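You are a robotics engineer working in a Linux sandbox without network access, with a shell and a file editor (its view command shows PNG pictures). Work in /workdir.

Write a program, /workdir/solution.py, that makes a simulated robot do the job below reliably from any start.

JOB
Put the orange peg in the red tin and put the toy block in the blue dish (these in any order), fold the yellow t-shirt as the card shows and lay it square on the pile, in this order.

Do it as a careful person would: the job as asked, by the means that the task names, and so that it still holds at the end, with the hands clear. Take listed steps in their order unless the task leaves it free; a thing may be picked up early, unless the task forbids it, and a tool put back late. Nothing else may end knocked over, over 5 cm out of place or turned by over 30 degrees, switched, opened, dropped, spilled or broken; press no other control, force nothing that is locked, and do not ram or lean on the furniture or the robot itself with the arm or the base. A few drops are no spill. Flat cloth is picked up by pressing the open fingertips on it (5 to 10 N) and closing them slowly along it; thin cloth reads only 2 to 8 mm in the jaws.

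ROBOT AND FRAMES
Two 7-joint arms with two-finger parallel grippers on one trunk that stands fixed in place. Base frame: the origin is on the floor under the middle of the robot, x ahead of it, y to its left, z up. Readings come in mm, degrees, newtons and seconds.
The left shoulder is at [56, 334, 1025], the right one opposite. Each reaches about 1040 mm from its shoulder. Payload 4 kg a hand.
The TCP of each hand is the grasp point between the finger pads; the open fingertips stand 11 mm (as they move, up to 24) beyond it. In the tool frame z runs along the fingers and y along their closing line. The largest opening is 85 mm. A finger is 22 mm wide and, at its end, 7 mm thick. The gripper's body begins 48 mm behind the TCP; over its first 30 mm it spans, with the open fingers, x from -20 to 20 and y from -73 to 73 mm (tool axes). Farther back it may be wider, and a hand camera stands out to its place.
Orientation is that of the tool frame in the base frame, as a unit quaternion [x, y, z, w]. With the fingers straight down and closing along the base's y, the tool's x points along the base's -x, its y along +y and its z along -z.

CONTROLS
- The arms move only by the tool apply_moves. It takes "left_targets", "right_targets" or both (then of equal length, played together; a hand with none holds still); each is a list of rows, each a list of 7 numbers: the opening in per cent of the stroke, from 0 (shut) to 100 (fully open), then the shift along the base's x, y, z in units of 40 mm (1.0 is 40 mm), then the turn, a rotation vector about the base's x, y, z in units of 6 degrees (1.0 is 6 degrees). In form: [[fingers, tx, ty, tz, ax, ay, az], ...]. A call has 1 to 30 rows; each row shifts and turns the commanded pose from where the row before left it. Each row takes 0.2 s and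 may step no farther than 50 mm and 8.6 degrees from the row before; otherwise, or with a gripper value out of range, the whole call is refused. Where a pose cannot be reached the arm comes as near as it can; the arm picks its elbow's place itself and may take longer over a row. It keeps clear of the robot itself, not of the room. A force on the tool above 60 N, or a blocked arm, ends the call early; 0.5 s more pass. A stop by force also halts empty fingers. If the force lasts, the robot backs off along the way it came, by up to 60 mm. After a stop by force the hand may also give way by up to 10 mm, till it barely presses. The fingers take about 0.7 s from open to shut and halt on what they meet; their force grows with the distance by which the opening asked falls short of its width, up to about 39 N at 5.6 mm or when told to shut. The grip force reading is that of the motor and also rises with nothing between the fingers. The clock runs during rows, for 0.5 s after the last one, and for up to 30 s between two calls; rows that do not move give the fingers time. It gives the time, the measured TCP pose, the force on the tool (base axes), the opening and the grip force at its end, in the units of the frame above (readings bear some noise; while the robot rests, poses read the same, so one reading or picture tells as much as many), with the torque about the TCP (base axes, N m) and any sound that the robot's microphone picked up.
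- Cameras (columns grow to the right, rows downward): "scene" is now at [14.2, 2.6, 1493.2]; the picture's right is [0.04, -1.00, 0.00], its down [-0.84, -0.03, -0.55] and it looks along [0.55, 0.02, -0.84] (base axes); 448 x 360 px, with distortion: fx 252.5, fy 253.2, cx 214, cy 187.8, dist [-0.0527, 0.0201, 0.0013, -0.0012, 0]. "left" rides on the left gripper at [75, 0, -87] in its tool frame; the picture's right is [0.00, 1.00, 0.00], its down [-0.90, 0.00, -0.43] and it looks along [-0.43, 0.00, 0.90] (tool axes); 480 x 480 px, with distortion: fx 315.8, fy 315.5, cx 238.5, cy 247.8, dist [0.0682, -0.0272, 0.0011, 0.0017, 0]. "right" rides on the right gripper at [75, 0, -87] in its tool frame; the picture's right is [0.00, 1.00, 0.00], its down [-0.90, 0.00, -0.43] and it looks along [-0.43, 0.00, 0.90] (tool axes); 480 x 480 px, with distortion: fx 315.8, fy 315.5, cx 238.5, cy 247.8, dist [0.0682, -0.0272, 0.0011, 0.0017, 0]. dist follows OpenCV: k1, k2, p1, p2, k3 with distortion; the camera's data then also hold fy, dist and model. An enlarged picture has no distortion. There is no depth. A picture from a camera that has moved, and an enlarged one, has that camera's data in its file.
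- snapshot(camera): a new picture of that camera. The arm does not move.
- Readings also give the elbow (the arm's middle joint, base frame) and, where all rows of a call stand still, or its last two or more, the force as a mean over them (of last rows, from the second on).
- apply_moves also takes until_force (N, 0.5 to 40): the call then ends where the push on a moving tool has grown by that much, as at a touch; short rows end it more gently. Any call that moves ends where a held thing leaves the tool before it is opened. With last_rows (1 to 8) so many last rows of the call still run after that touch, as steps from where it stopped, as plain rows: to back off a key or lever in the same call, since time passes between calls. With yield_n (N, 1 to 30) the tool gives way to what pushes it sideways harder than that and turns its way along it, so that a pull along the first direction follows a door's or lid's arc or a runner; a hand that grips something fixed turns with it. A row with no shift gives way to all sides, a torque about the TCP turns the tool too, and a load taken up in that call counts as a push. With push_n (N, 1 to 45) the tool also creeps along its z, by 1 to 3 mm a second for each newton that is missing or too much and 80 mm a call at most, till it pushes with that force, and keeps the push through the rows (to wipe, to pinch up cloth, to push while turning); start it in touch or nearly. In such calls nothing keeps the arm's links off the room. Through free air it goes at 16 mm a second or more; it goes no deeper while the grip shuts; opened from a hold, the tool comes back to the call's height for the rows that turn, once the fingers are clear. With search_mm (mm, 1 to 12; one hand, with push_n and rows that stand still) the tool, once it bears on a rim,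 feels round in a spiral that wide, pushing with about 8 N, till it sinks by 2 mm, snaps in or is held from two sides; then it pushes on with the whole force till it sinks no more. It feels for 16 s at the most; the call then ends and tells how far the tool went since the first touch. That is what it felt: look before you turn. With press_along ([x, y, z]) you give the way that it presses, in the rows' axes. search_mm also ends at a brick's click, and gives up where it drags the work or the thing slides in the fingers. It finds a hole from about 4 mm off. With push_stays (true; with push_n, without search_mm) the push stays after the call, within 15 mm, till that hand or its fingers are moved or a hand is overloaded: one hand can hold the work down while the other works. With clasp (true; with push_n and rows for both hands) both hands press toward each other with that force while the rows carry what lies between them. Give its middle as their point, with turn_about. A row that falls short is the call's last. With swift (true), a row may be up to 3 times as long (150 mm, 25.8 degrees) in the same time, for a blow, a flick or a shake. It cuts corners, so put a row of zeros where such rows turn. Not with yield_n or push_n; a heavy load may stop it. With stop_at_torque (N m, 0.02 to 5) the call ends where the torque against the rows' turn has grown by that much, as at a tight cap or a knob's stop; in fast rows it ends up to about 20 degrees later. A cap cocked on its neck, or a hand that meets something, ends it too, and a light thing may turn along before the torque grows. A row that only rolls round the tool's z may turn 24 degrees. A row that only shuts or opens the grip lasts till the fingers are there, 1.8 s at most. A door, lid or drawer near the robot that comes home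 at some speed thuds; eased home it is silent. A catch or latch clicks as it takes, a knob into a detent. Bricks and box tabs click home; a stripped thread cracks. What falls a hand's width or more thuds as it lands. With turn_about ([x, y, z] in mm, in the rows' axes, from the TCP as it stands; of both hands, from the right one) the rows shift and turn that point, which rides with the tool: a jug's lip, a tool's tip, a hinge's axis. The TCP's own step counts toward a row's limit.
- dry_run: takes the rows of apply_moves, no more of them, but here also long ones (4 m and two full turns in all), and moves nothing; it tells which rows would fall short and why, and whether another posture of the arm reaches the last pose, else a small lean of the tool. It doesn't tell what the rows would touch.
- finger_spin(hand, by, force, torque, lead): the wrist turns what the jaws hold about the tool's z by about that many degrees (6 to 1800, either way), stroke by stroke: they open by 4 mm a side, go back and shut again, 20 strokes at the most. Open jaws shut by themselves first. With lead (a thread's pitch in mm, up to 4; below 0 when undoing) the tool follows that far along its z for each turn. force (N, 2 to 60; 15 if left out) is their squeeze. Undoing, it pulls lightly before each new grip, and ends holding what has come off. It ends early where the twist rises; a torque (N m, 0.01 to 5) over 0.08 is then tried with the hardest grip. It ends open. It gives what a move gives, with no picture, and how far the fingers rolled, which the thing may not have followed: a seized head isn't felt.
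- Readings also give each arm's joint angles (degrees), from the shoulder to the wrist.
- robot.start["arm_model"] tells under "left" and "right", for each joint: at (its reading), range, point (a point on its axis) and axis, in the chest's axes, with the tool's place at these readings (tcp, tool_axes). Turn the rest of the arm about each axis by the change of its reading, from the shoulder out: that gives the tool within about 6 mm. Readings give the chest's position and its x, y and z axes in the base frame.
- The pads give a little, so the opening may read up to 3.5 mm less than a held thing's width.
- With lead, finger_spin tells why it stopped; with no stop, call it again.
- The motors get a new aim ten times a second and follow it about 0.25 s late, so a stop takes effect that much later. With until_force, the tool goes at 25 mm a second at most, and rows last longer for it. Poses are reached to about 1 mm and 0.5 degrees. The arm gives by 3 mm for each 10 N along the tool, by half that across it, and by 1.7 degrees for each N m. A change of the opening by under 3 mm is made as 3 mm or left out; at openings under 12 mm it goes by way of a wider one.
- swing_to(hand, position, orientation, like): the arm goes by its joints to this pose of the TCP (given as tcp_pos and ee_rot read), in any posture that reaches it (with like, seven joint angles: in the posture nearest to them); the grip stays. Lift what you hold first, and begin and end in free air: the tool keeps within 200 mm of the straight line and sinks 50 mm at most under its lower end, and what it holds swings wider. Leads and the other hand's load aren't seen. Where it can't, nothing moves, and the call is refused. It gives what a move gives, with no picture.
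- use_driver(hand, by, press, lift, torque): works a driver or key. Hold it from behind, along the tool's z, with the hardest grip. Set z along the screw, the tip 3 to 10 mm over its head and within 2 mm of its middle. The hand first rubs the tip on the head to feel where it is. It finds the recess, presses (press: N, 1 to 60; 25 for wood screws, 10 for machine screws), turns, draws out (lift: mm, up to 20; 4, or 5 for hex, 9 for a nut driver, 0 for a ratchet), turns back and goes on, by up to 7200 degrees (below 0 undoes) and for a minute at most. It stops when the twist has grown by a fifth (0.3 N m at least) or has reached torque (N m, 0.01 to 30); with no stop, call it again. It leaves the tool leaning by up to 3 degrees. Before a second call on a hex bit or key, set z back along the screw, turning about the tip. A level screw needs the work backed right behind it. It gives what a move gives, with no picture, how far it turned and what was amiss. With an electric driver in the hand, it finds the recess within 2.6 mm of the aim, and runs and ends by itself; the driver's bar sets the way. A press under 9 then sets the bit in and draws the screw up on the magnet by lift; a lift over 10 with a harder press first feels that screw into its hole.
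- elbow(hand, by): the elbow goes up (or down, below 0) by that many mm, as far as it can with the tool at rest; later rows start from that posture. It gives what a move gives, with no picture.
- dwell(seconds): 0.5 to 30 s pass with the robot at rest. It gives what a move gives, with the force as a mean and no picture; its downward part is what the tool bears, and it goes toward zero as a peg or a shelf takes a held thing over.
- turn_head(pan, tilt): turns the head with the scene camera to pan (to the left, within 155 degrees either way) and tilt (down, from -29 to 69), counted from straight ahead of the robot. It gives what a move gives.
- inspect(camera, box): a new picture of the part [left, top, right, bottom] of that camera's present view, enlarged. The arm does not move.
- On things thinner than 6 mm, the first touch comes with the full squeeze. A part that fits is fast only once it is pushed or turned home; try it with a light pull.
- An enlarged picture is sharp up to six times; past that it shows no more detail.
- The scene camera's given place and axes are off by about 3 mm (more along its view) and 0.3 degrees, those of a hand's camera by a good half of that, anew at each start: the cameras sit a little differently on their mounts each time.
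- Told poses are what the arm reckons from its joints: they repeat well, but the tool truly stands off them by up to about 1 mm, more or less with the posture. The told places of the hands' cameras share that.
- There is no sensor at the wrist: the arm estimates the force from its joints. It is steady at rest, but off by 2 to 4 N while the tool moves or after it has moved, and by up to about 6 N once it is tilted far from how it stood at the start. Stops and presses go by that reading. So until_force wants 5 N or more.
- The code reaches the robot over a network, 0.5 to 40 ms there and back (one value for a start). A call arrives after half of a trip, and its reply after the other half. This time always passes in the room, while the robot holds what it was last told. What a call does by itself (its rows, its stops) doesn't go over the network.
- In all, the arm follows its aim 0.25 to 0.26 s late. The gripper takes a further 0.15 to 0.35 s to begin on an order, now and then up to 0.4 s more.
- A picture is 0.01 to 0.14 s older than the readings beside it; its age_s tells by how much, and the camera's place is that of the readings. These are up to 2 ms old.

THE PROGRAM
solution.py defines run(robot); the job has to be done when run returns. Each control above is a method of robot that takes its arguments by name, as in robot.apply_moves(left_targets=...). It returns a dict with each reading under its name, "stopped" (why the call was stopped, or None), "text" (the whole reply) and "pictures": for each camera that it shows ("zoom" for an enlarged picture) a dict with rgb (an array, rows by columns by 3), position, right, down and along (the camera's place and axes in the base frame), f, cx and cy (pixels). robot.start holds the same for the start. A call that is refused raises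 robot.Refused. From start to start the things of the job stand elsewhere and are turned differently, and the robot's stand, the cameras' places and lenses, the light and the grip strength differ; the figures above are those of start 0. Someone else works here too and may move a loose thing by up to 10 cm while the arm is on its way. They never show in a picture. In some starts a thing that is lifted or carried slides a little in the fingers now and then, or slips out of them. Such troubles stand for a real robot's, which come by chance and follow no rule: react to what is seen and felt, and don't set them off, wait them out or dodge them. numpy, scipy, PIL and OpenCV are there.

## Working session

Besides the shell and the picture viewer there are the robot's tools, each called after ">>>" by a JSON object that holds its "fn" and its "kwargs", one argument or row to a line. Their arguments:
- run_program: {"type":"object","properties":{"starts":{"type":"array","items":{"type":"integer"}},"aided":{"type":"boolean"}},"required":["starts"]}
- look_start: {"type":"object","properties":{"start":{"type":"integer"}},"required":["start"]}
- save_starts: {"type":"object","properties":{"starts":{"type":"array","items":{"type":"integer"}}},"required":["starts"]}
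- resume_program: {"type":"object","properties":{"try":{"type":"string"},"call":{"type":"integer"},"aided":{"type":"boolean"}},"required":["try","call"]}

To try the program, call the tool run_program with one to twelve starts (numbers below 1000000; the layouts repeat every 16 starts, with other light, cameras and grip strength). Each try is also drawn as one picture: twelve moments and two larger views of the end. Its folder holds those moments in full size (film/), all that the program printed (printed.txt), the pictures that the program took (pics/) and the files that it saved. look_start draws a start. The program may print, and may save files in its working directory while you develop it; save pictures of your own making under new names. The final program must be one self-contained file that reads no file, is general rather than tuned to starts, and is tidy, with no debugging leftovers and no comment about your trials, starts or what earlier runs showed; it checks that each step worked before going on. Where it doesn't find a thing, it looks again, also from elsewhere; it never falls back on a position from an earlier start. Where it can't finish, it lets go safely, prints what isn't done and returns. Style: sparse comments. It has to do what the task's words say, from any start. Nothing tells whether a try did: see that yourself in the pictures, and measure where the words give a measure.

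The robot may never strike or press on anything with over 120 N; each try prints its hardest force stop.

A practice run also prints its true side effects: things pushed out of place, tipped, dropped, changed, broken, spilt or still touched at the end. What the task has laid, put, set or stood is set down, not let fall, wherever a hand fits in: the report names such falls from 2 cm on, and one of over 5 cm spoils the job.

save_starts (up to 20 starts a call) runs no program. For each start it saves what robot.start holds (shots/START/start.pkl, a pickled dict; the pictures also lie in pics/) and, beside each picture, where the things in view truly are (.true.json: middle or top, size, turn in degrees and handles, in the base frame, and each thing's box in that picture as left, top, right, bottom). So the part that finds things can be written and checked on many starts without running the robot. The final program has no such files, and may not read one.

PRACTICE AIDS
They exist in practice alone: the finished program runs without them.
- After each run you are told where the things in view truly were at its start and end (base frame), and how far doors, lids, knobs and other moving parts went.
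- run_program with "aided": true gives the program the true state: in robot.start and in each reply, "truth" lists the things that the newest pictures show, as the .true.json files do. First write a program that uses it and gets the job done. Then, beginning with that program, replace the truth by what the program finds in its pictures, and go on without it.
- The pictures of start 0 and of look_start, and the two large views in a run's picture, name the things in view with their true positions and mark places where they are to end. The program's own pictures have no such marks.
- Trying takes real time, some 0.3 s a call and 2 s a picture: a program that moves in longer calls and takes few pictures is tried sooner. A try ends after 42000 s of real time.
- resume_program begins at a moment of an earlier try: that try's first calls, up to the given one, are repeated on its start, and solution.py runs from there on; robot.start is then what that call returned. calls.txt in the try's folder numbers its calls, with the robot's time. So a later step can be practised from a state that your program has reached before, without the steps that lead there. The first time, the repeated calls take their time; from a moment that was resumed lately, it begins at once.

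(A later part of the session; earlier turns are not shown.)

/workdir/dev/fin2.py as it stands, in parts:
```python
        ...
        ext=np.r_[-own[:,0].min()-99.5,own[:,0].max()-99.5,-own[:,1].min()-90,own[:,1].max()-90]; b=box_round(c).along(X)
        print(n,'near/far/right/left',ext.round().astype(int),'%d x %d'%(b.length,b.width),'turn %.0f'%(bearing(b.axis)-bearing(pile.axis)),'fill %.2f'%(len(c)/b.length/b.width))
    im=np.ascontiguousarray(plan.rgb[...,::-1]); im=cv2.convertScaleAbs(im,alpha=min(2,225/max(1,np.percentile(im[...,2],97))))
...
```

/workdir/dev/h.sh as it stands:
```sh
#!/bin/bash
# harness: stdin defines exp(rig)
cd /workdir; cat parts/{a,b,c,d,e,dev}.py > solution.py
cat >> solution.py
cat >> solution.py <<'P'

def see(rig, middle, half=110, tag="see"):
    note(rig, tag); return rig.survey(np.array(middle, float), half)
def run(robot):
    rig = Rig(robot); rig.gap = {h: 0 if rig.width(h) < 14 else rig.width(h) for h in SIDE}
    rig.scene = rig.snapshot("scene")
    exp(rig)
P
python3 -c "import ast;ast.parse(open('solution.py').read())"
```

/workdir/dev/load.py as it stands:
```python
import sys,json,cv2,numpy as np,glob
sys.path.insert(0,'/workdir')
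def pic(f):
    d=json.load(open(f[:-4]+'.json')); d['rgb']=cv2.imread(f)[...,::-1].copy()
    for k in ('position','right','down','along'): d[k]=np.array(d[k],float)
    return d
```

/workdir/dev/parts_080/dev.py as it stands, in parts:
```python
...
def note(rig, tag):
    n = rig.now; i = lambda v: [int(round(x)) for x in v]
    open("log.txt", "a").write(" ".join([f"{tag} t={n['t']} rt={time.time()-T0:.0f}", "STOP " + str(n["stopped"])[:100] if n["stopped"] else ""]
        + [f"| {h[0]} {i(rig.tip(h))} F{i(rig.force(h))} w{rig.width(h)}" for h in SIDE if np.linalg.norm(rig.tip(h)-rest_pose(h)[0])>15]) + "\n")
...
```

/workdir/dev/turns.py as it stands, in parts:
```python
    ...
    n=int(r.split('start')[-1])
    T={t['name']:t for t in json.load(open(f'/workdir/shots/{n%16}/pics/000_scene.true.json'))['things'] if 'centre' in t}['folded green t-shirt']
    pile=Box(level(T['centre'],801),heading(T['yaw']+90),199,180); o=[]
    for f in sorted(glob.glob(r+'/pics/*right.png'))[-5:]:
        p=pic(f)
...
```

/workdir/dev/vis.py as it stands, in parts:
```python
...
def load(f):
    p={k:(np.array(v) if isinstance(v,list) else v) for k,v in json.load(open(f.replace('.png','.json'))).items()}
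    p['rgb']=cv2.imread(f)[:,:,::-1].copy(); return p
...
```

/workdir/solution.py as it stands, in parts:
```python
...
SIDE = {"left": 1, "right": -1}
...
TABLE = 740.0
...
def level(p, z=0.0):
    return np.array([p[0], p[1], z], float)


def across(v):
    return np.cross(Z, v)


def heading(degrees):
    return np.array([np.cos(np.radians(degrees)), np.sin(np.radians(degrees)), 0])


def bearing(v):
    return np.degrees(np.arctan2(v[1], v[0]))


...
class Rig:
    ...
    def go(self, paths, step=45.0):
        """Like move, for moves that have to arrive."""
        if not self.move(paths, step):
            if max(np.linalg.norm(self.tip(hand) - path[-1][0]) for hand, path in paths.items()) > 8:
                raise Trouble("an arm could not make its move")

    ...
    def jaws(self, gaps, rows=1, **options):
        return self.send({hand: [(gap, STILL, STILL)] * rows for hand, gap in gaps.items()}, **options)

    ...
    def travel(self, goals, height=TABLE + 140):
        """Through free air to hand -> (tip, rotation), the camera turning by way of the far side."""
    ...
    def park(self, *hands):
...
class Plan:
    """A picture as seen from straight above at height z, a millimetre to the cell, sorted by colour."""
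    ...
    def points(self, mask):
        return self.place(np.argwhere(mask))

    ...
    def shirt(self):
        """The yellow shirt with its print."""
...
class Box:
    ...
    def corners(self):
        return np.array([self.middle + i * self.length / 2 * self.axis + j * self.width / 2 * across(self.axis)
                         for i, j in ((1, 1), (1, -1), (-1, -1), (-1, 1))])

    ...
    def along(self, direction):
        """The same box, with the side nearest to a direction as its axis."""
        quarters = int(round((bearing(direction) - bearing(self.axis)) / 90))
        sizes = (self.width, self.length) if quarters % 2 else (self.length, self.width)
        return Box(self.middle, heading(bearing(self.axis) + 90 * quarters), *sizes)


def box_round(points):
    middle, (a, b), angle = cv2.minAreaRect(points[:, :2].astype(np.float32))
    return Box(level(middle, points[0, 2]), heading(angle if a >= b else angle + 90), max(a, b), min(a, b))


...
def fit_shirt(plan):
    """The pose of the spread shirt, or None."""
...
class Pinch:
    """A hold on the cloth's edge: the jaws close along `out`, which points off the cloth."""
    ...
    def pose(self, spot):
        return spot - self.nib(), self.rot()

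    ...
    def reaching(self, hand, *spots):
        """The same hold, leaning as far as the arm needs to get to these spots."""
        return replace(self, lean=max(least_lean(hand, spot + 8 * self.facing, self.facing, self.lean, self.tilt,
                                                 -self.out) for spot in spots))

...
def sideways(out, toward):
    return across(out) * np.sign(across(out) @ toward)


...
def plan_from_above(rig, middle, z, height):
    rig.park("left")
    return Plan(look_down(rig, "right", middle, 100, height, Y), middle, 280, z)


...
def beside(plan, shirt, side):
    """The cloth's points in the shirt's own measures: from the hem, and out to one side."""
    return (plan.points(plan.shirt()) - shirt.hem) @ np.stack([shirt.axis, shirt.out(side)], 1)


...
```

View /tmp/a.png

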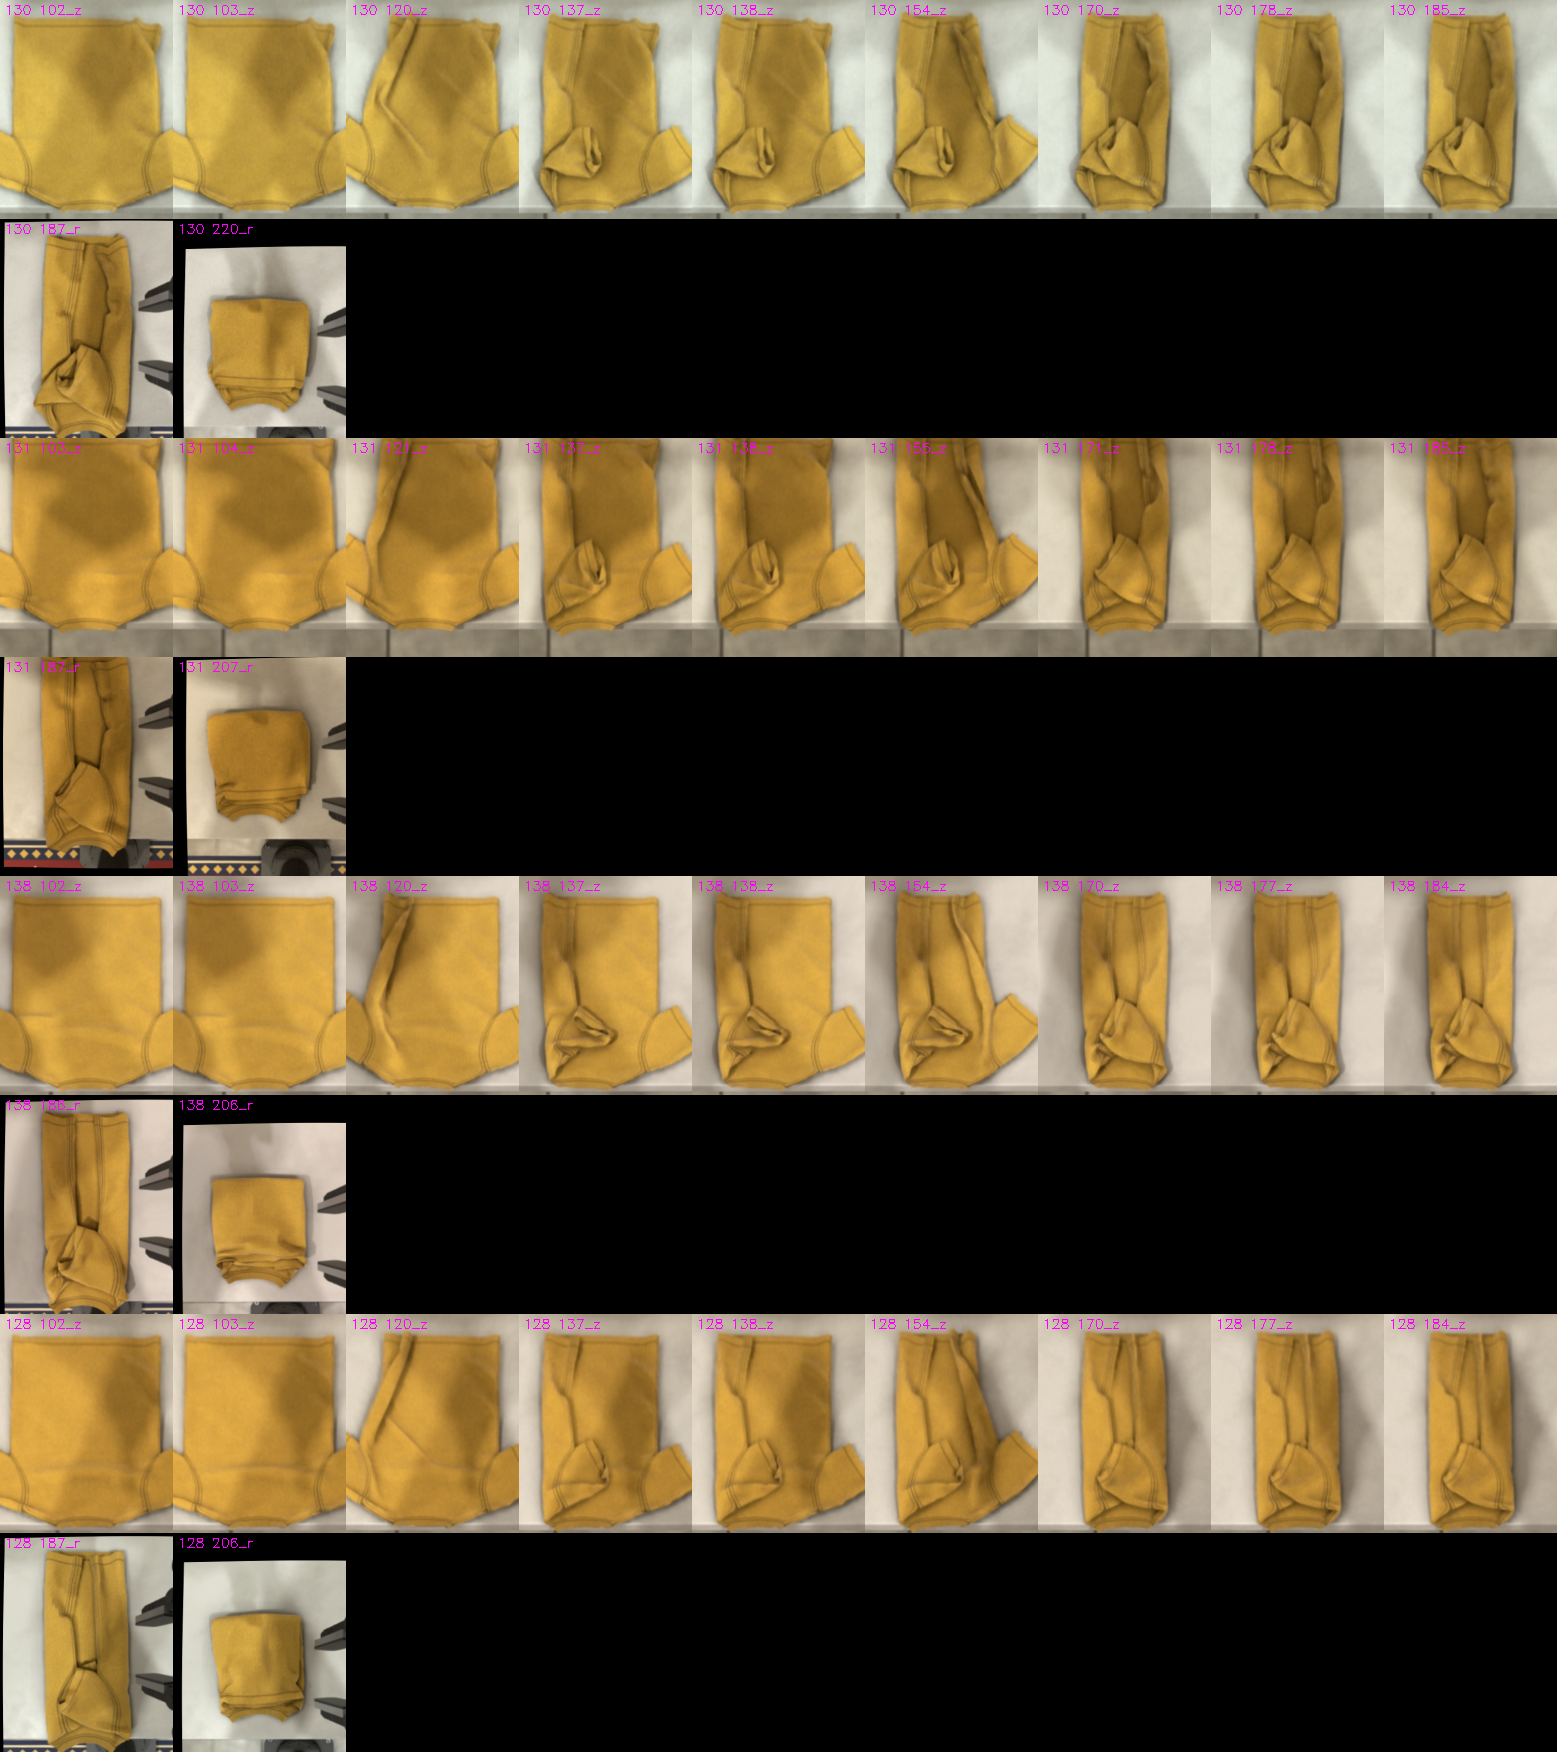

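```bash
cd /workdir && sed -n 395,464p solution.py; cat > dev/ruck.py <<'E'
import sys,re; sys.path[:0]=['/workdir/dev','/workdir']
from load import *
from solution import *
ims=[]
for k in sys.argv[1].split(','):
  for r in sorted(glob.glob(f'/workdir/runs/{k}*'),key=lambda r:int(r.split('start')[-1])):
    last=None; packet=None
    for f in sorted(glob.glob(r+'/pics/*.png')):
        i=int(f.split('/')[-1][:3])
        if i<90: continue
        if 'zoom' in f and i<150:
            p=pic(f); plan=Plan(p,np.array([600,20,0.]),330)
            if plan.shirt().sum()<105000: continue
            s=fit_shirt(plan)
            if s and not s.face_up and s.match>0.9 and (last is None or s.match>last[1].match-0.004): last=(plan,s,p)
        elif 'right' in f and i>180:
            p=pic(f)
            if p['position'][2]<1020: continue
            plan=Plan(p,np.array([560,20,0.]),230,TABLE+8); c=plan.points(plan.shirt())
            if 25000<len(c)<45000:
                b=box_round(c).along(X)
                if b.length<260: packet=b
    if not last: print(r,'none'); continue
    plan,s,p=last; t=[]
    for side in (1,-1):
        own=beside(plan,s,side)
        t.append([int(own[np.abs(own[:,0]-a)<(8 if a==45 else 3),1].max(initial=0)) for a in (12,30,45,60,80,110,150)])
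    print(r.split('/')[-1],'L',t[0],'R',t[1],'packet',packet and '%d x %d'%(packet.length,packet.width))
E
python3 dev/ruck.py 073,074,077,080
```

```text
    return plan.corner[0] + 150 + peaks[-1]


# Half of a t-shirt's outline: from the hem along the shirt, and out from its middle.
HEM_CORNER, ARMPIT, CUFF_LOW, CUFF_TOP, SHOULDER, COLLAR, NECK = OUTLINE = np.array(
    [(0, 151), (236, 151), (225, 186), (306, 230), (364, 123), (399, 50), (385, 25)], float)


@dataclass
class Shirt:
    hem: np.ndarray
    axis: np.ndarray
    scale: np.ndarray
    match: float = 0.0
    face_up: bool = False
    flipped_sleeves: tuple = ()

    def at(self, point, side=1):
        """A point of the outline; side is 1 on the robot's left."""
        u, v = np.asarray(point) * self.scale
        return self.hem + u * self.axis + v * self.out(side)

    def out(self, side):
        return across(self.axis) * np.sign(self.axis[0]) * side

    def collar_fallen(self):
        return self.scale[0] < 0.925 and self.match < 0.935

    def outline(self):
        return np.array([self.at(p) for p in OUTLINE] + [self.at(p, -1) for p in OUTLINE[::-1]])


def fit_shirt(plan):
    """The pose of the spread shirt, or None."""
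    mask = plan.shirt()
    if mask.sum() < 40000:
        return None
    cloth = plan.points(mask)
    centre = cloth.mean(0)

    def placed(p):
        axis = heading(p[2])
        return Shirt(centre + [p[0], p[1], 0] - 200 * axis, axis, 1 + np.array(p[3:]) / 200)

    def misfit(p):
        drawn = np.zeros(mask.shape, np.uint8)
        cv2.fillPoly(drawn, [np.int32((placed(p).outline()[:, :2] - plan.corner)[:, ::-1] * 16)], 1, shift=4)
        return np.count_nonzero(drawn ^ mask) / np.count_nonzero(mask)

    guess = np.array(min(([0, 0, a, 0, 0] for a in range(0, 360, 10)), key=misfit), float)
    best = optimize.minimize(misfit, guess, method="Nelder-Mead", options={
        "initial_simplex": guess + np.r_[np.zeros((1, 5)), 6 * np.eye(5)], "xatol": 0.2, "fatol": 1e-3})
    shirt = placed(best.x)
    flipped = tuple(hand for hand, side in SIDE.items()
                    if np.linalg.norm(cloth - shirt.at(CUFF_TOP, side), axis=1).min() > 27)
    return replace(shirt, match=1 - best.fun, face_up=(plan.mask("red") & mask).sum() > 800, flipped_sleeves=flipped)


def edge_offset(plan, mask, point, out, reach=36, half=10):
    """How far beyond point, along out, the cloth ends; None if its edge isn't in sight."""
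    steps = np.arange(-reach, reach + 1.0)
    grid = point + steps[:, None, None] * out + np.arange(-half, half + 1.0)[:, None] * across(out)
    cloth = plan.sample(mask, grid) > 0.5
    clear = plan.sample(plan.seen & ~plan.dark, grid) > 0.5
    ends = [np.flatnonzero(line)[-1] for line in cloth.T if line.any()]
    ends = [steps[i] + 0.5 for i in ends if i < len(steps) - 4 and clear[i + 4].mean() > 0.5]
    return float(np.median(ends)) if len(ends) > half else None


# Looking for things
073_start83 L [143, 141, 143, 142, 143, 144, 145] R [145, 143, 144, 144, 145, 146, 146] packet 211 x 181
073_start84 L [148, 146, 146, 146, 147, 147, 146] R [143, 143, 143, 141, 140, 141, 139] packet 207 x 213
073_start86 L [145, 145, 146, 146, 146, 147, 148] R [147, 147, 147, 147, 148, 148, 149] packet 204 x 175
073_start91 L [144, 143, 144, 143, 143, 144, 144] R [146, 146, 145, 145, 144, 144, 143] packet 202 x 182
073_start95 L [145, 144, 144, 143, 143, 142, 142] R [144, 144, 144, 143, 140, 143, 144] packet 209 x 189
073_start96 L [146, 146, 146, 146, 147, 146, 146] R [147, 148, 148, 147, 147, 148, 147] packet 208 x 189
073_start98 L [142, 142, 143, 143, 143, 144, 145] R [144, 142, 144, 145, 143, 144, 144] packet 211 x 177
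073_start99 L [143, 144, 144, 145, 145, 146, 146] R [149, 149, 149, 149, 148, 148, 148] packet 200 x 180
073_start100 L [145, 145, 145, 145, 145, 145, 145] R [145, 146, 146, 145, 144, 142, 143] packet 210 x 190
073_start101 L [138, 140, 141, 141, 141, 141, 142] R [146, 145, 145, 146, 147, 147, 147] packet 218 x 185
073_start102 L [145, 145, 145, 144, 145, 146, 145] R [143, 143, 144, 145, 144, 146, 146] packet 199 x 173
073_start107 L [144, 142, 144, 145, 146, 146, 146] R [145, 145, 145, 145, 146, 145, 147] packet 212 x 182
074_start84 L [142, 142, 143, 143, 143, 143, 144] R [146, 145, 144, 145, 145, 146, 146] packet 221 x 183
074_start91 L [142, 143, 144, 145, 145, 146, 147] R [148, 148, 148, 147, 147, 148, 147] packet 208 x 172
074_start100 L [141, 141, 141, 141, 141, 141, 141] R [145, 145, 146, 146, 146, 145, 146] packet 216 x 182
074_start103 L [145, 145, 145, 145, 146, 146, 146] R [147, 147, 146, 146, 146, 147, 148] packet 198 x 172
074_start104 L [145, 145, 146, 146, 147, 147, 147] R [148, 149, 149, 149, 148, 148, 149] packet 203 x 168
074_start105 L [143, 144, 145, 145, 145, 146, 146] R [146, 147, 147, 147, 147, 147, 147] packet 207 x 191
074_start106 L [146, 143, 144, 145, 145, 146, 145] R [142, 143, 143, 143, 144, 145, 146] packet 208 x 177
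074_start108 L [145, 144, 145, 144, 144, 144, 145] R [145, 145, 145, 145, 144, 145, 145] packet 207 x 181
074_start109 L [145, 145, 145, 145, 145, 145, 144] R [143, 141, 138, 140, 141, 143, 144] packet 207 x 176
074_start110 L [140, 141, 142, 142, 143, 143, 143] R [141, 137, 136, 139, 141, 143, 145] packet 195 x 192
074_start111 L [145, 144, 144, 144, 143, 143, 143] R [143, 141, 143, 144, 144, 144, 144] packet 213 x 178
074_start112 L [145, 144, 144, 144, 145, 145, 146] R [144, 145, 145, 145, 145, 146, 147] packet 205 x 179
077_start114 L [146, 146, 146, 146, 147, 146, 146] R [145, 144, 145, 146, 144, 145, 146] packet 214 x 174
077_start115 L [145, 144, 144, 144, 143, 143, 143] R [143, 143, 143, 143, 143, 143, 141] packet 197 x 177
077_start116 L [144, 144, 143, 143, 144, 144, 144] R [143, 141, 142, 142, 139, 140, 141] packet 199 x 183
077_start117 L [142, 141, 141, 142, 142, 141, 142] R [143, 143, 142, 136, 135, 141, 144] packet 206 x 188
077_start118 L [144, 145, 144, 144, 145, 146, 146] R [143, 144, 144, 144, 145, 145, 146] packet 206 x 185
077_start119 L [145, 144, 146, 146, 147, 146, 147] R [146, 147, 146, 145, 146, 146, 147] packet 216 x 178
077_start120 L [144, 143, 144, 144, 145, 145, 145] R [143, 143, 144, 143, 145, 144, 145] packet 205 x 180
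077_start121 L [144, 145, 145, 145, 145, 146, 146] R [146, 146, 145, 142, 141, 142, 144] packet 202 x 174
077_start122 L [148, 147, 148, 148, 147, 147, 147] R [143, 144, 144, 145, 145, 146, 147] packet 211 x 170
077_start123 L [144, 145, 145, 144, 145, 145, 147] R [147, 147, 146, 146, 147, 146, 145] packet 216 x 182
077_start124 L [146, 146, 146, 145, 146, 146, 145] R [147, 146, 146, 144, 145, 145, 145] packet 204 x 188
077_start125 L [143, 143, 143, 143, 144, 144, 144] R [146, 144, 145, 144, 143, 143, 144] packet 225 x 184
080_start126 L [147, 146, 144, 140, 142, 144, 145] R [147, 148, 148, 148, 149, 149, 149] packet 216 x 172
080_start127 L [147, 146, 146, 145, 145, 145, 144] R [147, 147, 147, 146, 145, 145, 145] packet 208 x 174
080_start128 L [143, 143, 143, 144, 144, 145, 145] R [147, 147, 148, 148, 146, 146, 149] packet 211 x 175
080_start130 L [142, 141, 142, 142, 143, 142, 143] R [145, 145, 144, 137, 134, 142, 144] packet 218 x 194
080_start131 L [143, 143, 143, 143, 143, 143, 144] R [147, 146, 144, 141, 139, 142, 146] packet 217 x 199
080_start132 L [147, 147, 147, 147, 148, 148, 148] R [146, 147, 147, 147, 147, 147, 147] packet 208 x 170
080_start133 L [145, 145, 146, 145, 145, 146, 147] R [144, 144, 144, 144, 145, 145, 145] packet 210 x 186
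080_start134 L [145, 145, 145, 145, 145, 146, 146] R [145, 146, 146, 146, 146, 146, 147] packet 199 x 191
080_start135 L [145, 147, 147, 147, 147, 147, 148] R [146, 146, 145, 146, 146, 145, 145] packet 209 x 182
080_start136 L [144, 144, 144, 143, 143, 143, 143] R [146, 146, 145, 144, 142, 146, 147] packet 202 x 174
080_start137 L [147, 147, 148, 147, 148, 147, 147] R [143, 144, 144, 143, 144, 145, 146] packet 209 x 185
080_start138 L [144, 144, 144, 145, 145, 146, 146] R [144, 144, 145, 145, 145, 145, 146] packet 213 x 180
```

```bash
cd /workdir && sed -n 1,228p solution.py; cat parts/dev.py; for s in 130 131; do echo; sed -n '76,92p' runs/080_start$s/calls.txt | tr '\n' ';'; done; echo; tail -14 runs/080_start131/calls.txt | tr '\n' ';'
cat > dev/ba.py <<'E'
import sys,re; sys.path[:0]=['/workdir/dev','/workdir']
from load import *
from solution import *
# usage: ba.py N RUN:START ...: last N pictures of the pile from above
ims=[]
for a in sys.argv[2:]:
    k,n=a.split(':'); n=int(n); r=f'/workdir/runs/{k}_start{n}'
    T={t['name']:t for t in json.load(open(f'/workdir/shots/{n%16}/pics/000_scene.true.json'))['things'] if 'centre' in t}['folded green t-shirt']
    pile=Box(level(T['centre'],801),heading(T['yaw']+90),199,180)
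    for f in sorted(glob.glob(r+'/pics/*right.png'))[-int(sys.argv[1]):]:
        plan=Plan(pic(f),pile.middle,135,812); c=plan.points(plan.shirt())
        if len(c)>1000:
            own=(c-pile.middle)@np.stack([pile.axis,across(pile.axis)],1)
            ext=np.r_[-own[:,0].min()-99.5,own[:,0].max()-99.5,-own[:,1].min()-90,own[:,1].max()-90]; b=box_round(c).along(X)
            print(a,f[-13:-10],'near/far/right/left',ext.round().astype(int),'%d x %d'%(b.length,b.width),'turn %.0f'%(bearing(b.axis)-bearing(pile.axis)),'fill %.2f'%(len(c)/b.length/b.width))
        im=np.ascontiguousarray(plan.rgb[...,::-1]); im=cv2.convertScaleAbs(im,alpha=min(2,225/max(1,np.percentile(im[...,2],97))))
        cv2.polylines(im,[np.int32((pile.corners()[:,:2]-plan.corner)[:,::-1])],True,(255,0,0),1)
        im=cv2.resize(im[::-1,::-1],(260,260),interpolation=cv2.INTER_CUBIC); cv2.putText(im,a,(4,14),0,0.55,(255,0,255),2); ims.append(im)
w=min(6,len(ims))
while len(ims)%w: ims.append(ims[0]*0)
cv2.imwrite('/tmp/a.png',np.vstack([np.hstack(ims[i:i+w]) for i in range(0,len(ims),w)]))
E
echo; python3 dev/ba.py 2 080:130 080:131 080:134 080:137 080:135 080:127
```

```text
"""Put the peg in the tin and the block in the dish, then fold the t-shirt on to the pile."""
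from contextlib import suppress
from dataclasses import dataclass, replace

import cv2
import numpy as np
from scipy import ndimage, optimize
from scipy.spatial.transform import Rotation

SIDE = {"left": 1, "right": -1}
X, Y, Z = np.eye(3)
STILL = np.zeros(3)
TABLE = 740.0
CLOTH = TABLE + 3
VESSEL_FLOOR = 4.0
PILE_ROUNDING = 12.0
NEAREST = 380.0
FINGERTIP = np.array([0, 0, 24.0])
MM_PER_PERCENT = 0.85
REACH = 708
POSTURE = [-35, 20, -5, 92, 2, 68, 30]


class Trouble(Exception):
    """A step that could not be done."""


# Geometry

def unit(v):
    return np.asarray(v, float) / np.linalg.norm(v)


def level(p, z=0.0):
    return np.array([p[0], p[1], z], float)


def across(v):
    return np.cross(Z, v)


def heading(degrees):
    return np.array([np.cos(np.radians(degrees)), np.sin(np.radians(degrees)), 0])


def bearing(v):
    return np.degrees(np.arctan2(v[1], v[0]))


def turn(axis, degrees):
    return Rotation.from_rotvec(unit(axis) * degrees, degrees=True)


def attitude(facing, lean=0.0, tilt=0.0, toward=X):
    """Fingers down with the camera on the `facing` side, swung that way by lean and `toward` by tilt."""
    facing = unit(level(facing))
    down = Rotation.from_matrix(np.stack([facing, np.cross(-Z, facing), -Z], 1))
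    return turn(np.cross(-Z, toward), tilt) * turn(np.cross(-Z, facing), lean) * down


def stretch(hand, tip, rot):
    """Distance from the shoulder to the wrist with the fingertips at tip."""
    return np.linalg.norm(tip - rot.apply([0, 0, 334]) - [56, 334 * SIDE[hand], 1025])


def least_lean(hand, tip, facing, least=0, tilt=0.0, toward=X):
    """The smallest lean with which the hand gets to tip."""
    leans = np.arange(least, 66.0)
    spans = np.array([stretch(hand, tip, attitude(facing, a, tilt, toward)) for a in leans])
    return leans[np.argmax(spans < REACH)] if spans.min() < REACH else leans[spans.argmin()]


# Motion

class Rig:
    """The robot, moved by waypoints of its fingertips."""

    def __init__(self, robot):
        self.robot = robot
        self.now = robot.start
        self.gap = {hand: min(85.0, self.width(hand)) for hand in SIDE}
        self.scene = None
        self.squint = Rotation.identity()

    def rot(self, hand):
        return Rotation.from_quat(self.now[hand + "_ee_rot"])

    def tip(self, hand):
        return self.now[hand + "_tcp_pos"] + self.rot(hand).apply(FINGERTIP)

    def width(self, hand):
        return self.now[hand + "_gripper_width"]

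    def force(self, hand):
        return np.array(self.now[hand + "_ft_force"])

    def holds(self, *hands):
        return all(self.gap[hand] == 0 and self.width(hand) > 1.1 for hand in hands)

    def send(self, rows, **options):
        """rows: hand -> [(opening in mm, shift, turn in degrees)]. True if they all ran."""
        targets = {hand + "_targets": [[float(min(100, gap / MM_PER_PERCENT)), *map(float, shift / 40),
                                        *map(float, spin / 6)] for gap, shift, spin in own]
                   for hand, own in rows.items()}
        self.now = self.robot.apply_moves(**targets, **options)
        self.gap.update({hand: own[-1][0] for hand, own in rows.items()})
        return not self.now["stopped"] and "out of reach" not in self.now["text"]

    def move(self, paths, step=45.0, **options):
        """paths: hand -> equally many (tip, rotation or None). True if the hands got there."""
        rows = {hand: [] for hand in paths}
        at = {hand: (self.tip(hand), self.rot(hand)) for hand in paths}
        for goals in zip(*paths.values()):
            legs = {}
            for hand, (tip, rot) in zip(paths, goals):
                tip0, rot0 = at[hand]
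                rot = rot0 if rot is None else rot
                shift = tip - rot.apply(FINGERTIP) - tip0 + rot0.apply(FINGERTIP)
                legs[hand] = shift, (rot * rot0.inv()).as_rotvec(degrees=True)
                at[hand] = tip, rot
            n = max(int(max(np.linalg.norm(shift) / step, np.linalg.norm(spin) / 8)) + 1
                    for shift, spin in legs.values())
            for hand, (shift, spin) in legs.items():
                rows[hand] += [(self.gap[hand], shift / n, spin / n)] * n
        count = len(next(iter(rows.values())))
        return all(self.send({hand: own[i:i + 30] for hand, own in rows.items()}, **options)
                   for i in range(0, count, 30))

    def go(self, paths, step=45.0):
        """Like move, for moves that have to arrive."""
        if not self.move(paths, step):
            if max(np.linalg.norm(self.tip(hand) - path[-1][0]) for hand, path in paths.items()) > 8:
                raise Trouble("an arm could not make its move")

    def shift(self, shifts, step=45.0, **options):
        return self.move({hand: [(self.tip(hand) + by, None)] for hand, by in shifts.items()}, step, **options)

    def jaws(self, gaps, rows=1, **options):
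        return self.send({hand: [(gap, STILL, STILL)] * rows for hand, gap in gaps.items()}, **options)

    def shake(self, *hands):
        """Brisk strokes up and down, which free cloth that clings to a finger."""
        strokes = [(40, Z * rise, STILL) for rise in (-25, 0, 55, 0, -55, 0, 55)]
        self.send({hand: strokes for hand in hands}, swift=True)

    def travel(self, goals, height=TABLE + 140):
        """Through free air to hand -> (tip, rotation), the camera turning by way of the far side."""
        paths = {}
        for hand, (tip, rot) in goals.items():
            here = self.tip(hand)
            start, end = level(here, max(here[2], height)), level(tip, max(tip[2], height))
            first, last = (bearing(r.apply(X)) for r in (self.rot(hand), rot))
            half = (rot * self.rot(hand).inv()).as_rotvec() / 2
            middle = Rotation.from_rotvec(half) * self.rot(hand)
            if abs(first - last) > 150:
                middle = attitude(heading((first + last) / 2))
            paths[hand] = [(within_reach(hand, start, self.rot(hand)), None),
                           (within_reach(hand, (start + end) / 2, middle), middle),
                           (within_reach(hand, end, rot), rot), (tip, rot)]
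        self.go(paths)

    def park(self, *hands):
        goals = {hand: rest_pose(hand) for hand in hands or SIDE}
        goals = {hand: pose for hand, pose in goals.items() if np.linalg.norm(self.tip(hand) - pose[0]) > 15}
        try:
            if goals:
                self.travel(goals)
        except Trouble:
            if self.now["stopped"]:
                raise
        for hand, (tip, _) in goals.items():
            if (np.abs(np.subtract(self.now[hand + "_joint angles"], POSTURE)).max() > 65
                    or np.linalg.norm(self.tip(hand) - tip) > 15):
                self.unwind(hand)

    def unwind(self, hand):
        """To the resting place in the usual posture, whatever the wrist's present turn."""
        tip, rot = rest_pose(hand)
        self.shift({hand: Z * max(0, tip[2] - self.tip(hand)[2])})
        try:
            self.now = self.robot.swing_to(hand=hand, position=(tip - rot.apply(FINGERTIP)).tolist(),
                                           orientation=rot.as_quat().tolist(), like=POSTURE)
        except self.robot.Refused:
            self.travel({hand: (tip, rot)})

    def snapshot(self, camera):
        return self.robot.snapshot(camera=camera)["pictures"][camera]

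    def survey(self, middle, half):
        """An enlarged scene picture of a square of the table."""
        corners = [level(middle, z) + [dx, dy, 0] for dx in (-half, half) for dy in (-half, half)
                   for z in (TABLE, TABLE + 60)]
        pixels = project(self.scene, np.array(corners))
        size = self.scene["rgb"].shape[1::-1]
        box = np.r_[np.clip(pixels.min(0), 0, size), np.clip(pixels.max(0) + 1, 0, size)]
        picture = self.robot.inspect(camera="scene", box=[int(v) for v in box])["pictures"]["zoom"]
        return {**picture, **{axis: self.squint.apply(picture[axis]) for axis in ("right", "down", "along")}}

    def align(self, seen, measured):
        """Correct the scene camera's axes by a point that a hand's camera has measured."""
        if np.linalg.norm(seen - measured) < 20:
            rays = [unit(point - self.scene["position"]) for point in (seen, measured)]
            self.squint = Rotation.from_rotvec(np.cross(*rays)) * self.squint


def rest_pose(hand):
    return np.array([430, 560 * SIDE[hand], TABLE + 230]), attitude(X)


def within_reach(hand, tip, rot):
    """tip, drawn level toward or away from the shoulder as far as the arm needs."""
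    for _ in range(40):
        span = stretch(hand, tip, rot)
        if 270 < span < 715:
            break
        out = unit(level(tip - rot.apply([0, 0, 334]) - [56, 334 * SIDE[hand], 0]))
        tip = tip + out * (5 if span <= 270 else -5)
    return tip


# Seeing

# Log ratios (red/green, green/blue) against the white of the table.
COLOURS = {"table": [(0, 0)], "shirt": [(0.24, 0.81), (0.28, 1.1)], "red": [(0.93, 0.11), (1.3, 0.2)],
           "orange": [(0.58, 0.55), (0.75, 0.85)], "green": [(-0.32, 0.2)], "blue": [(-0.42, -0.32), (-0.8, -0.43)],
           "wood": [(0.1, 0.3)], "letter": [(-0.3, 0.55)]}



import time
np.set_printoptions(precision=2, suppress=True)
T0 = time.time()
def setup(robot):
    k = PICK(robot) % len(VARIANTS)
    globals().update(VARIANTS[k]); open("log.txt", "a").write(f"variant {k} \n")
def PICK(robot):
    return int(round(robot.start["pictures"]["left"]["f"] * 10 + robot.start["pictures"]["scene"]["f"] * 10))
def note(rig, tag):
    n = rig.now; i = lambda v: [int(round(x)) for x in v]
    open("log.txt", "a").write(" ".join([f"{tag} t={n['t']} rt={time.time()-T0:.0f}", "STOP " + str(n["stopped"])[:100] if n["stopped"] else ""]
        + [f"| {h[0]} {i(rig.tip(h))} F{i(rig.force(h))} w{rig.width(h)}" for h in SIDE if np.linalg.norm(rig.tip(h)-rest_pose(h)[0])>15]) + "\n")
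def peek(rig, *cams):
    for c in cams: rig.snapshot(c)
_send = Rig.send
def _logged(self, rows, **o):
    ok = _send(self, rows, **o)
    if (not ok and "until_force" not in o) or "heard" in self.now["text"] or "sound" in self.now["text"]:
        note(self, "!! " + " / ".join(l[:160] for l in self.now["text"].splitlines() if any(w in l for w in ("short", "sound", "heard", "slid", "reach"))) + " q" + str([[int(a) for a in self.now[h+"_joint angles"]] for h in rows]))
    return ok
Rig.send = _logged

76 98.9 s apply_moves;77 100.9 s dwell;78 105.0 s apply_moves;79 106.2 s apply_moves;80 107.8 s apply_moves;81 109.9 s apply_moves;82 110.8 s apply_moves;83 115.0 s apply_moves;84 115.0 s inspect;85 115.2 s inspect;86 118.9 s apply_moves;87 120.0 s apply_moves;88 121.3 s apply_moves;89 121.3 s snapshot;90 122.6 s apply_moves;91 123.9 s apply_moves;92 125.8 s apply_moves;
76 108.8 s apply_moves;77 110.8 s dwell;78 115.0 s apply_moves;79 116.3 s apply_moves;80 118.1 s apply_moves;81 120.6 s apply_moves;82 121.5 s apply_moves;83 125.7 s apply_moves;84 125.7 s inspect;85 126.0 s inspect;86 130.1 s apply_moves;87 131.3 s apply_moves;88 132.7 s apply_moves;89 132.7 s snapshot;90 134.1 s apply_moves;91 135.4 s apply_moves;92 137.4 s apply_moves;
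215 353.0 s apply_moves;216 358.1 s apply_moves;217 361.6 s apply_moves;218 361.6 s snapshot;219 362.5 s apply_moves;220 367.6 s apply_moves;221 368.7 s apply_moves;222 370.5 s apply_moves;223 371.6 s apply_moves;224 372.3 s apply_moves;225 377.3 s apply_moves;226 380.6 s apply_moves;227 380.6 s snapshot;228 384.3 s apply_moves;
080:130 262 near/far/right/left [  0 -10  13   7] 187 x 200 turn -2 fill 0.90
080:130 273 near/far/right/left [-4 -8 13 12] 187 x 204 turn -1 fill 0.89
080:131 255 near/far/right/left [-4 -2 17  7] 192 x 196 turn -7 fill 0.90
080:131 265 near/far/right/left [-6 -2 17  7] 191 x 197 turn -6 fill 0.90
080:134 246 near/far/right/left [  0 -12  11  -2] 187 x 189 turn 0 fill 0.93
080:134 256 near/far/right/left [-2 -6 12 -2] 187 x 190 turn 3 fill 0.92
080:137 246 near/far/right/left [-4  4 11 -1] 196 x 189 turn 3 fill 0.90
080:137 256 near/far/right/left [-6  2 11 -4] 194 x 187 turn 1 fill 0.90
080:135 268 near/far/right/left [0 4 5 4] 195 x 175 turn -6 fill 0.92
080:135 278 near/far/right/left [-2  2  4  4] 195 x 176 turn -5 fill 0.92
080:127 255 near/far/right/left [-2 -8  1 -4] 189 x 177 turn 2 fill 0.93
080:127 265 near/far/right/left [-4 -6  2  1] 186 x 182 turn 2 fill 0.93
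```

View /tmp/a.png

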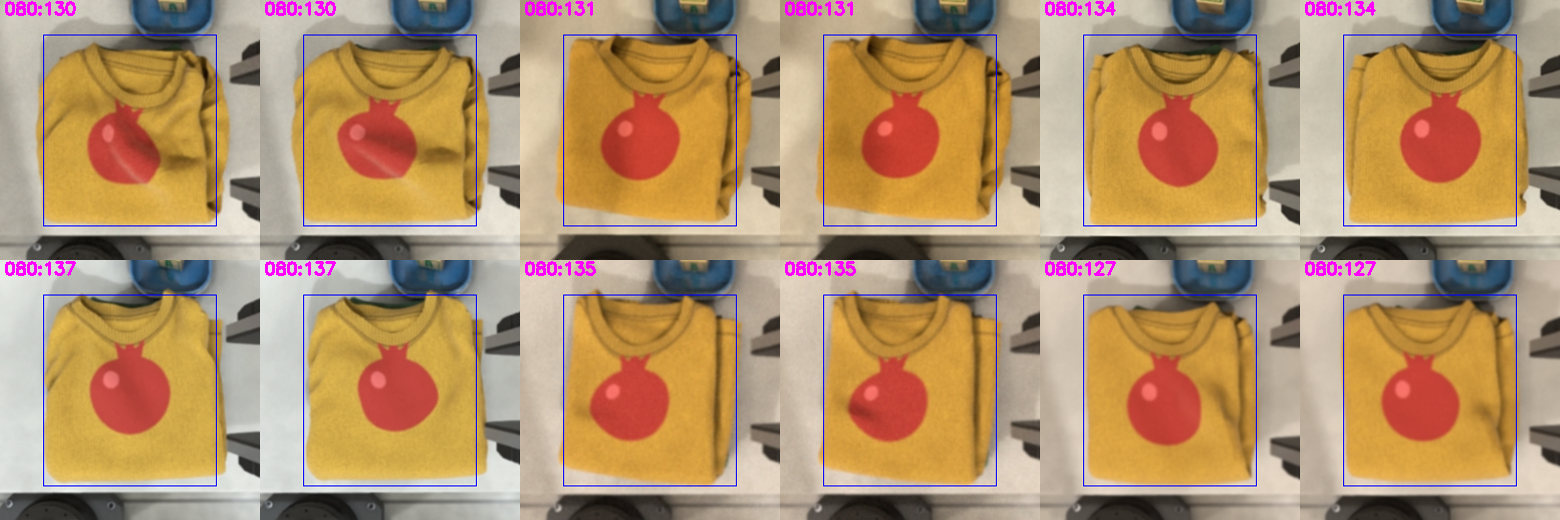

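```bash
cd /workdir && sed -n 500,530p solution.py && cat > /tmp/pat.py <<'E'

def pat(rig, hand, place, out, bulge):
    """Push layers that hang over the pile's edge at place back on to it."""
    p = Pinch(place, sideways(out, X), heading(bearing(-out) + 5 * SIDE[hand]), 0, 0)
    spots = [place + aside * out + height * Z for aside, height in
             ((bulge + 28, 40), (bulge + 26, -14), (16, -12), (0, -3), (12, 0), (22, 50))]
    path = [p.reaching(hand, *spots).pose(spot) for spot in spots]
    rig.jaws({hand: 55})
    rig.travel({hand: path[0]})
    rig.go({hand: path[:4]}, 10); note(rig,'in')
    rig.go({hand: path[4:]}, 10)

def exp(rig):
    pile = PILE
    for _ in range(3):
        rig.park()
        plan = plan_from_above(rig, pile.middle, pile.middle[2] + 10, 380)
        if _ == 2: break
        own = (plan.points(plan.shirt()) - pile.middle) @ np.stack([pile.axis, across(pile.axis)], 1)
        for hand, side in SIDE.items():
            beyond = side * own[:, 1] - pile.width / 2
            if beyond.max() > 8:
                along = np.clip(np.median(own[beyond > beyond.max() - 4, 0]), -55, 55)
                pat(rig, hand, pile.middle + along * pile.axis + side * pile.width / 2 * across(pile.axis), side * across(pile.axis), beyond.max())
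E
(cat /tmp/pat.py; echo "PILE=Box(np.array([530.5,-330,801.]),X,199,180)") | dev/h.sh
```

```text
def search_pile(rig):
    return search(rig, lambda *view: find_pile(*view, TABLE + 60), "pile", (-1, 1, 0))


def measure_pile(rig):
    """The top of the pile, its height from two views."""
    for height in (330, 380, 420):
        pile = search_pile(rig)
        views = [look_down(rig, "right", pile.middle + Y * y, 100, height, X) for y in (70, -70)]
        (_, left, eye), (_, right, _) = (view["position"] for view in views)
        z = pile.middle[2]
        for _ in range(2):
            boxes = [find_pile(view, pile.middle, 200, z) for view in views]
            if None in boxes:
                break
            z = eye - (eye - z) * (left - right) / (left - right - (boxes[0].middle - boxes[1].middle)[1])
        if None not in boxes and abs(z - pile.middle[2]) < 40:
            return Box(level((boxes[0].middle + boxes[1].middle) / 2, z + PILE_ROUNDING),
                       unit(boxes[0].axis + boxes[1].axis), boxes[0].length + 7, boxes[0].width + 7)
    raise Trouble("the pile could not be measured")


def align_scene(rig, pile):
    rig.park()
    outline = pile.middle - Z * PILE_ROUNDING
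    seen = find_pile(rig.survey(outline, 200), outline, 200, outline[2])
    if seen:
        rig.align(seen.middle, outline)
```

>>> {"fn": "resume_program", "kwargs": {
  "try": "080_start130",
  "call": 235
}}

```text
start 130: the program ran to its end; ended at 423 s after 21 calls; force stops 0; side effects: none; picture: runs/081_start130/film.png
truly, at the start (base frame, mm): orange peg middle [471.0, 388.0, 748.0], turned 29.0 degrees; red tin top [655.0, 385.0, 744.0], turned -90.0 degrees; toy block middle [770.0, -219.0, 756.0], turned -109.0 degrees; blue dish top [695.0, -370.0, 744.0], turned -90.0 degrees; yellow t-shirt middle [641.0, 57.0, 742.0], its own corners (two of the hem, then the upper outer ends) [[442.0, 215.0, 742.0], [430.0, -85.0, 742.0], [732.0, -177.0, 743.0], [751.0, 283.0, 743.0]], the middle of its top edge [821.0, 49.0, 742.0], 100% lying open; red tin middle [655.0, 385.0, 760.0], turned -90.0 degrees; folded green t-shirt middle [530.0, -330.0, 791.0], turned -90.0 degrees; folded cream t-shirt middle [532.0, -325.0, 770.0], turned -89.0 degrees; folded blue t-shirt middle [527.0, -331.0, 750.0], turned -91.0 degrees
truly, at the end (base frame, mm): orange peg middle [656.0, 383.0, 752.0], turned 9.0 degrees; red tin top [655.0, 385.0, 744.0], turned -90.0 degrees; toy block middle [695.0, -371.0, 760.0], turned -93.0 degrees; blue dish top [695.0, -370.0, 744.0], turned -90.0 degrees; yellow t-shirt middle [520.0, -331.0, 814.0], its own corners (two of the hem, then the upper outer ends) [[599.0, -314.0, 809.0], [582.0, -397.0, 814.0], [528.0, -291.0, 810.0], [557.0, -347.0, 810.0]], the middle of its top edge [612.0, -339.0, 808.0], 28% lying open; folded green t-shirt middle [533.0, -331.0, 791.0], turned -90.0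 degrees; folded cream t-shirt middle [532.0, -325.0, 770.0], turned -89.0 degrees; folded blue t-shirt middle [527.0, -331.0, 750.0], turned -91.0 degrees; blue dish middle [695.0, -370.0, 750.0], turned -90.0 degrees; red tin middle [655.0, 385.0, 760.0], turned -90.0 degrees
```

```bash
cd /workdir && (cat /tmp/pat.py; echo "PILE=Box(np.array([580.5,-330,801.]),X,199,180)") | dev/h.sh
```

```text
(no output)
```

>>> {"fn": "resume_program", "kwargs": {
  "try": "080_start131",
  "call": 228
}}

```text
start 131: the program ran to its end; ended at 424 s after 17 calls; force stops 0; side effects: none; picture: runs/082_start131/film.png
truly, at the start (base frame, mm): orange peg middle [500.0, 358.0, 748.0], turned 108.0 degrees; red tin top [705.0, 385.0, 744.0], turned -90.0 degrees; toy block middle [663.0, -162.0, 756.0], turned 6.0 degrees; blue dish top [745.0, -370.0, 744.0], turned -90.0 degrees; yellow t-shirt middle [688.0, 54.0, 742.0], its own corners (two of the hem, then the upper outer ends) [[482.0, 203.0, 742.0], [484.0, -98.0, 743.0], [790.0, -176.0, 743.0], [787.0, 285.0, 743.0]], the middle of its top edge [868.0, 55.0, 742.0], 100% lying open; folded green t-shirt middle [580.0, -330.0, 791.0], turned -90.0 degrees; folded cream t-shirt middle [582.0, -325.0, 770.0], turned -89.0 degrees; folded blue t-shirt middle [577.0, -331.0, 750.0], turned -91.0 degrees; red tin middle [705.0, 385.0, 760.0], turned -90.0 degrees; blue dish middle [745.0, -370.0, 750.0], turned -90.0 degrees
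truly, at the end (base frame, mm): orange peg middle [708.0, 384.0, 752.0], turned -176.0 degrees; red tin top [705.0, 385.0, 744.0], turned -90.0 degrees; toy block middle [742.0, -370.0, 760.0], turned 87.0 degrees; blue dish top [745.0, -370.0, 744.0], turned -90.0 degrees; yellow t-shirt middle [576.0, -326.0, 813.0], its own corners (two of the hem, then the upper outer ends) [[662.0, -296.0, 810.0], [637.0, -405.0, 820.0], [584.0, -272.0, 812.0], [585.0, -361.0, 817.0]], the middle of its top edge [670.0, -325.0, 809.0], 28% lying open; folded green t-shirt middle [582.0, -328.0, 791.0], turned -88.0 degrees; folded cream t-shirt middle [582.0, -325.0, 770.0], turned -89.0 degrees; folded blue t-shirt middle [577.0, -332.0, 750.0], turned -91.0 degrees; blue dish middle [745.0, -370.0, 750.0], turned -90.0 degrees; red tin middle [705.0, 385.0, 760.0], turned -90.0 degrees
```

```bash
cd /workdir && cp dev/final_080.py solution.py; cat runs/08[12]*/log.txt; python3 dev/ba.py 3 081:130 082:131
```

```text
in t=384.6 rt=1412  | l [528, -245, 799] F[2, 0, 0] w55.1 | r [530, -420, 988] F[1, -1, 1] w30.5
in t=393.4 rt=1440  | l [528, -225, 852] F[1, 0, -1] w55.1 | r [528, -419, 799] F[2, -1, 0] w55.6
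in t=412.6 rt=1473  | l [524, -245, 799] F[1, 1, 0] w55.1 | r [531, -420, 988] F[1, -1, 1] w55.6
in t=394.4 rt=1452  | r [604, -421, 799] F[0, -1, -1] w55.2
in t=413.5 rt=1493  | l [535, -246, 799] F[0, 0, 1] w54.8 | r [581, -421, 988] F[-1, -3, 1] w55.2
081:130 278 near/far/right/left [-4 -8 13 11] 186 x 203 turn 0 fill 0.90
081:130 290 near/far/right/left [-2 -6  5 14] 188 x 199 turn -4 fill 0.90
081:130 298 near/far/right/left [-4 -6 10  9] 187 x 199 turn -2 fill 0.90
082:131 270 near/far/right/left [-6 -2 16  7] 190 x 197 turn -6 fill 0.90
082:131 277 near/far/right/left [-6  0  7 13] 189 x 195 turn -3 fill 0.91
082:131 285 near/far/right/left [-8 -2 10  9] 190 x 196 turn -2 fill 0.90
```

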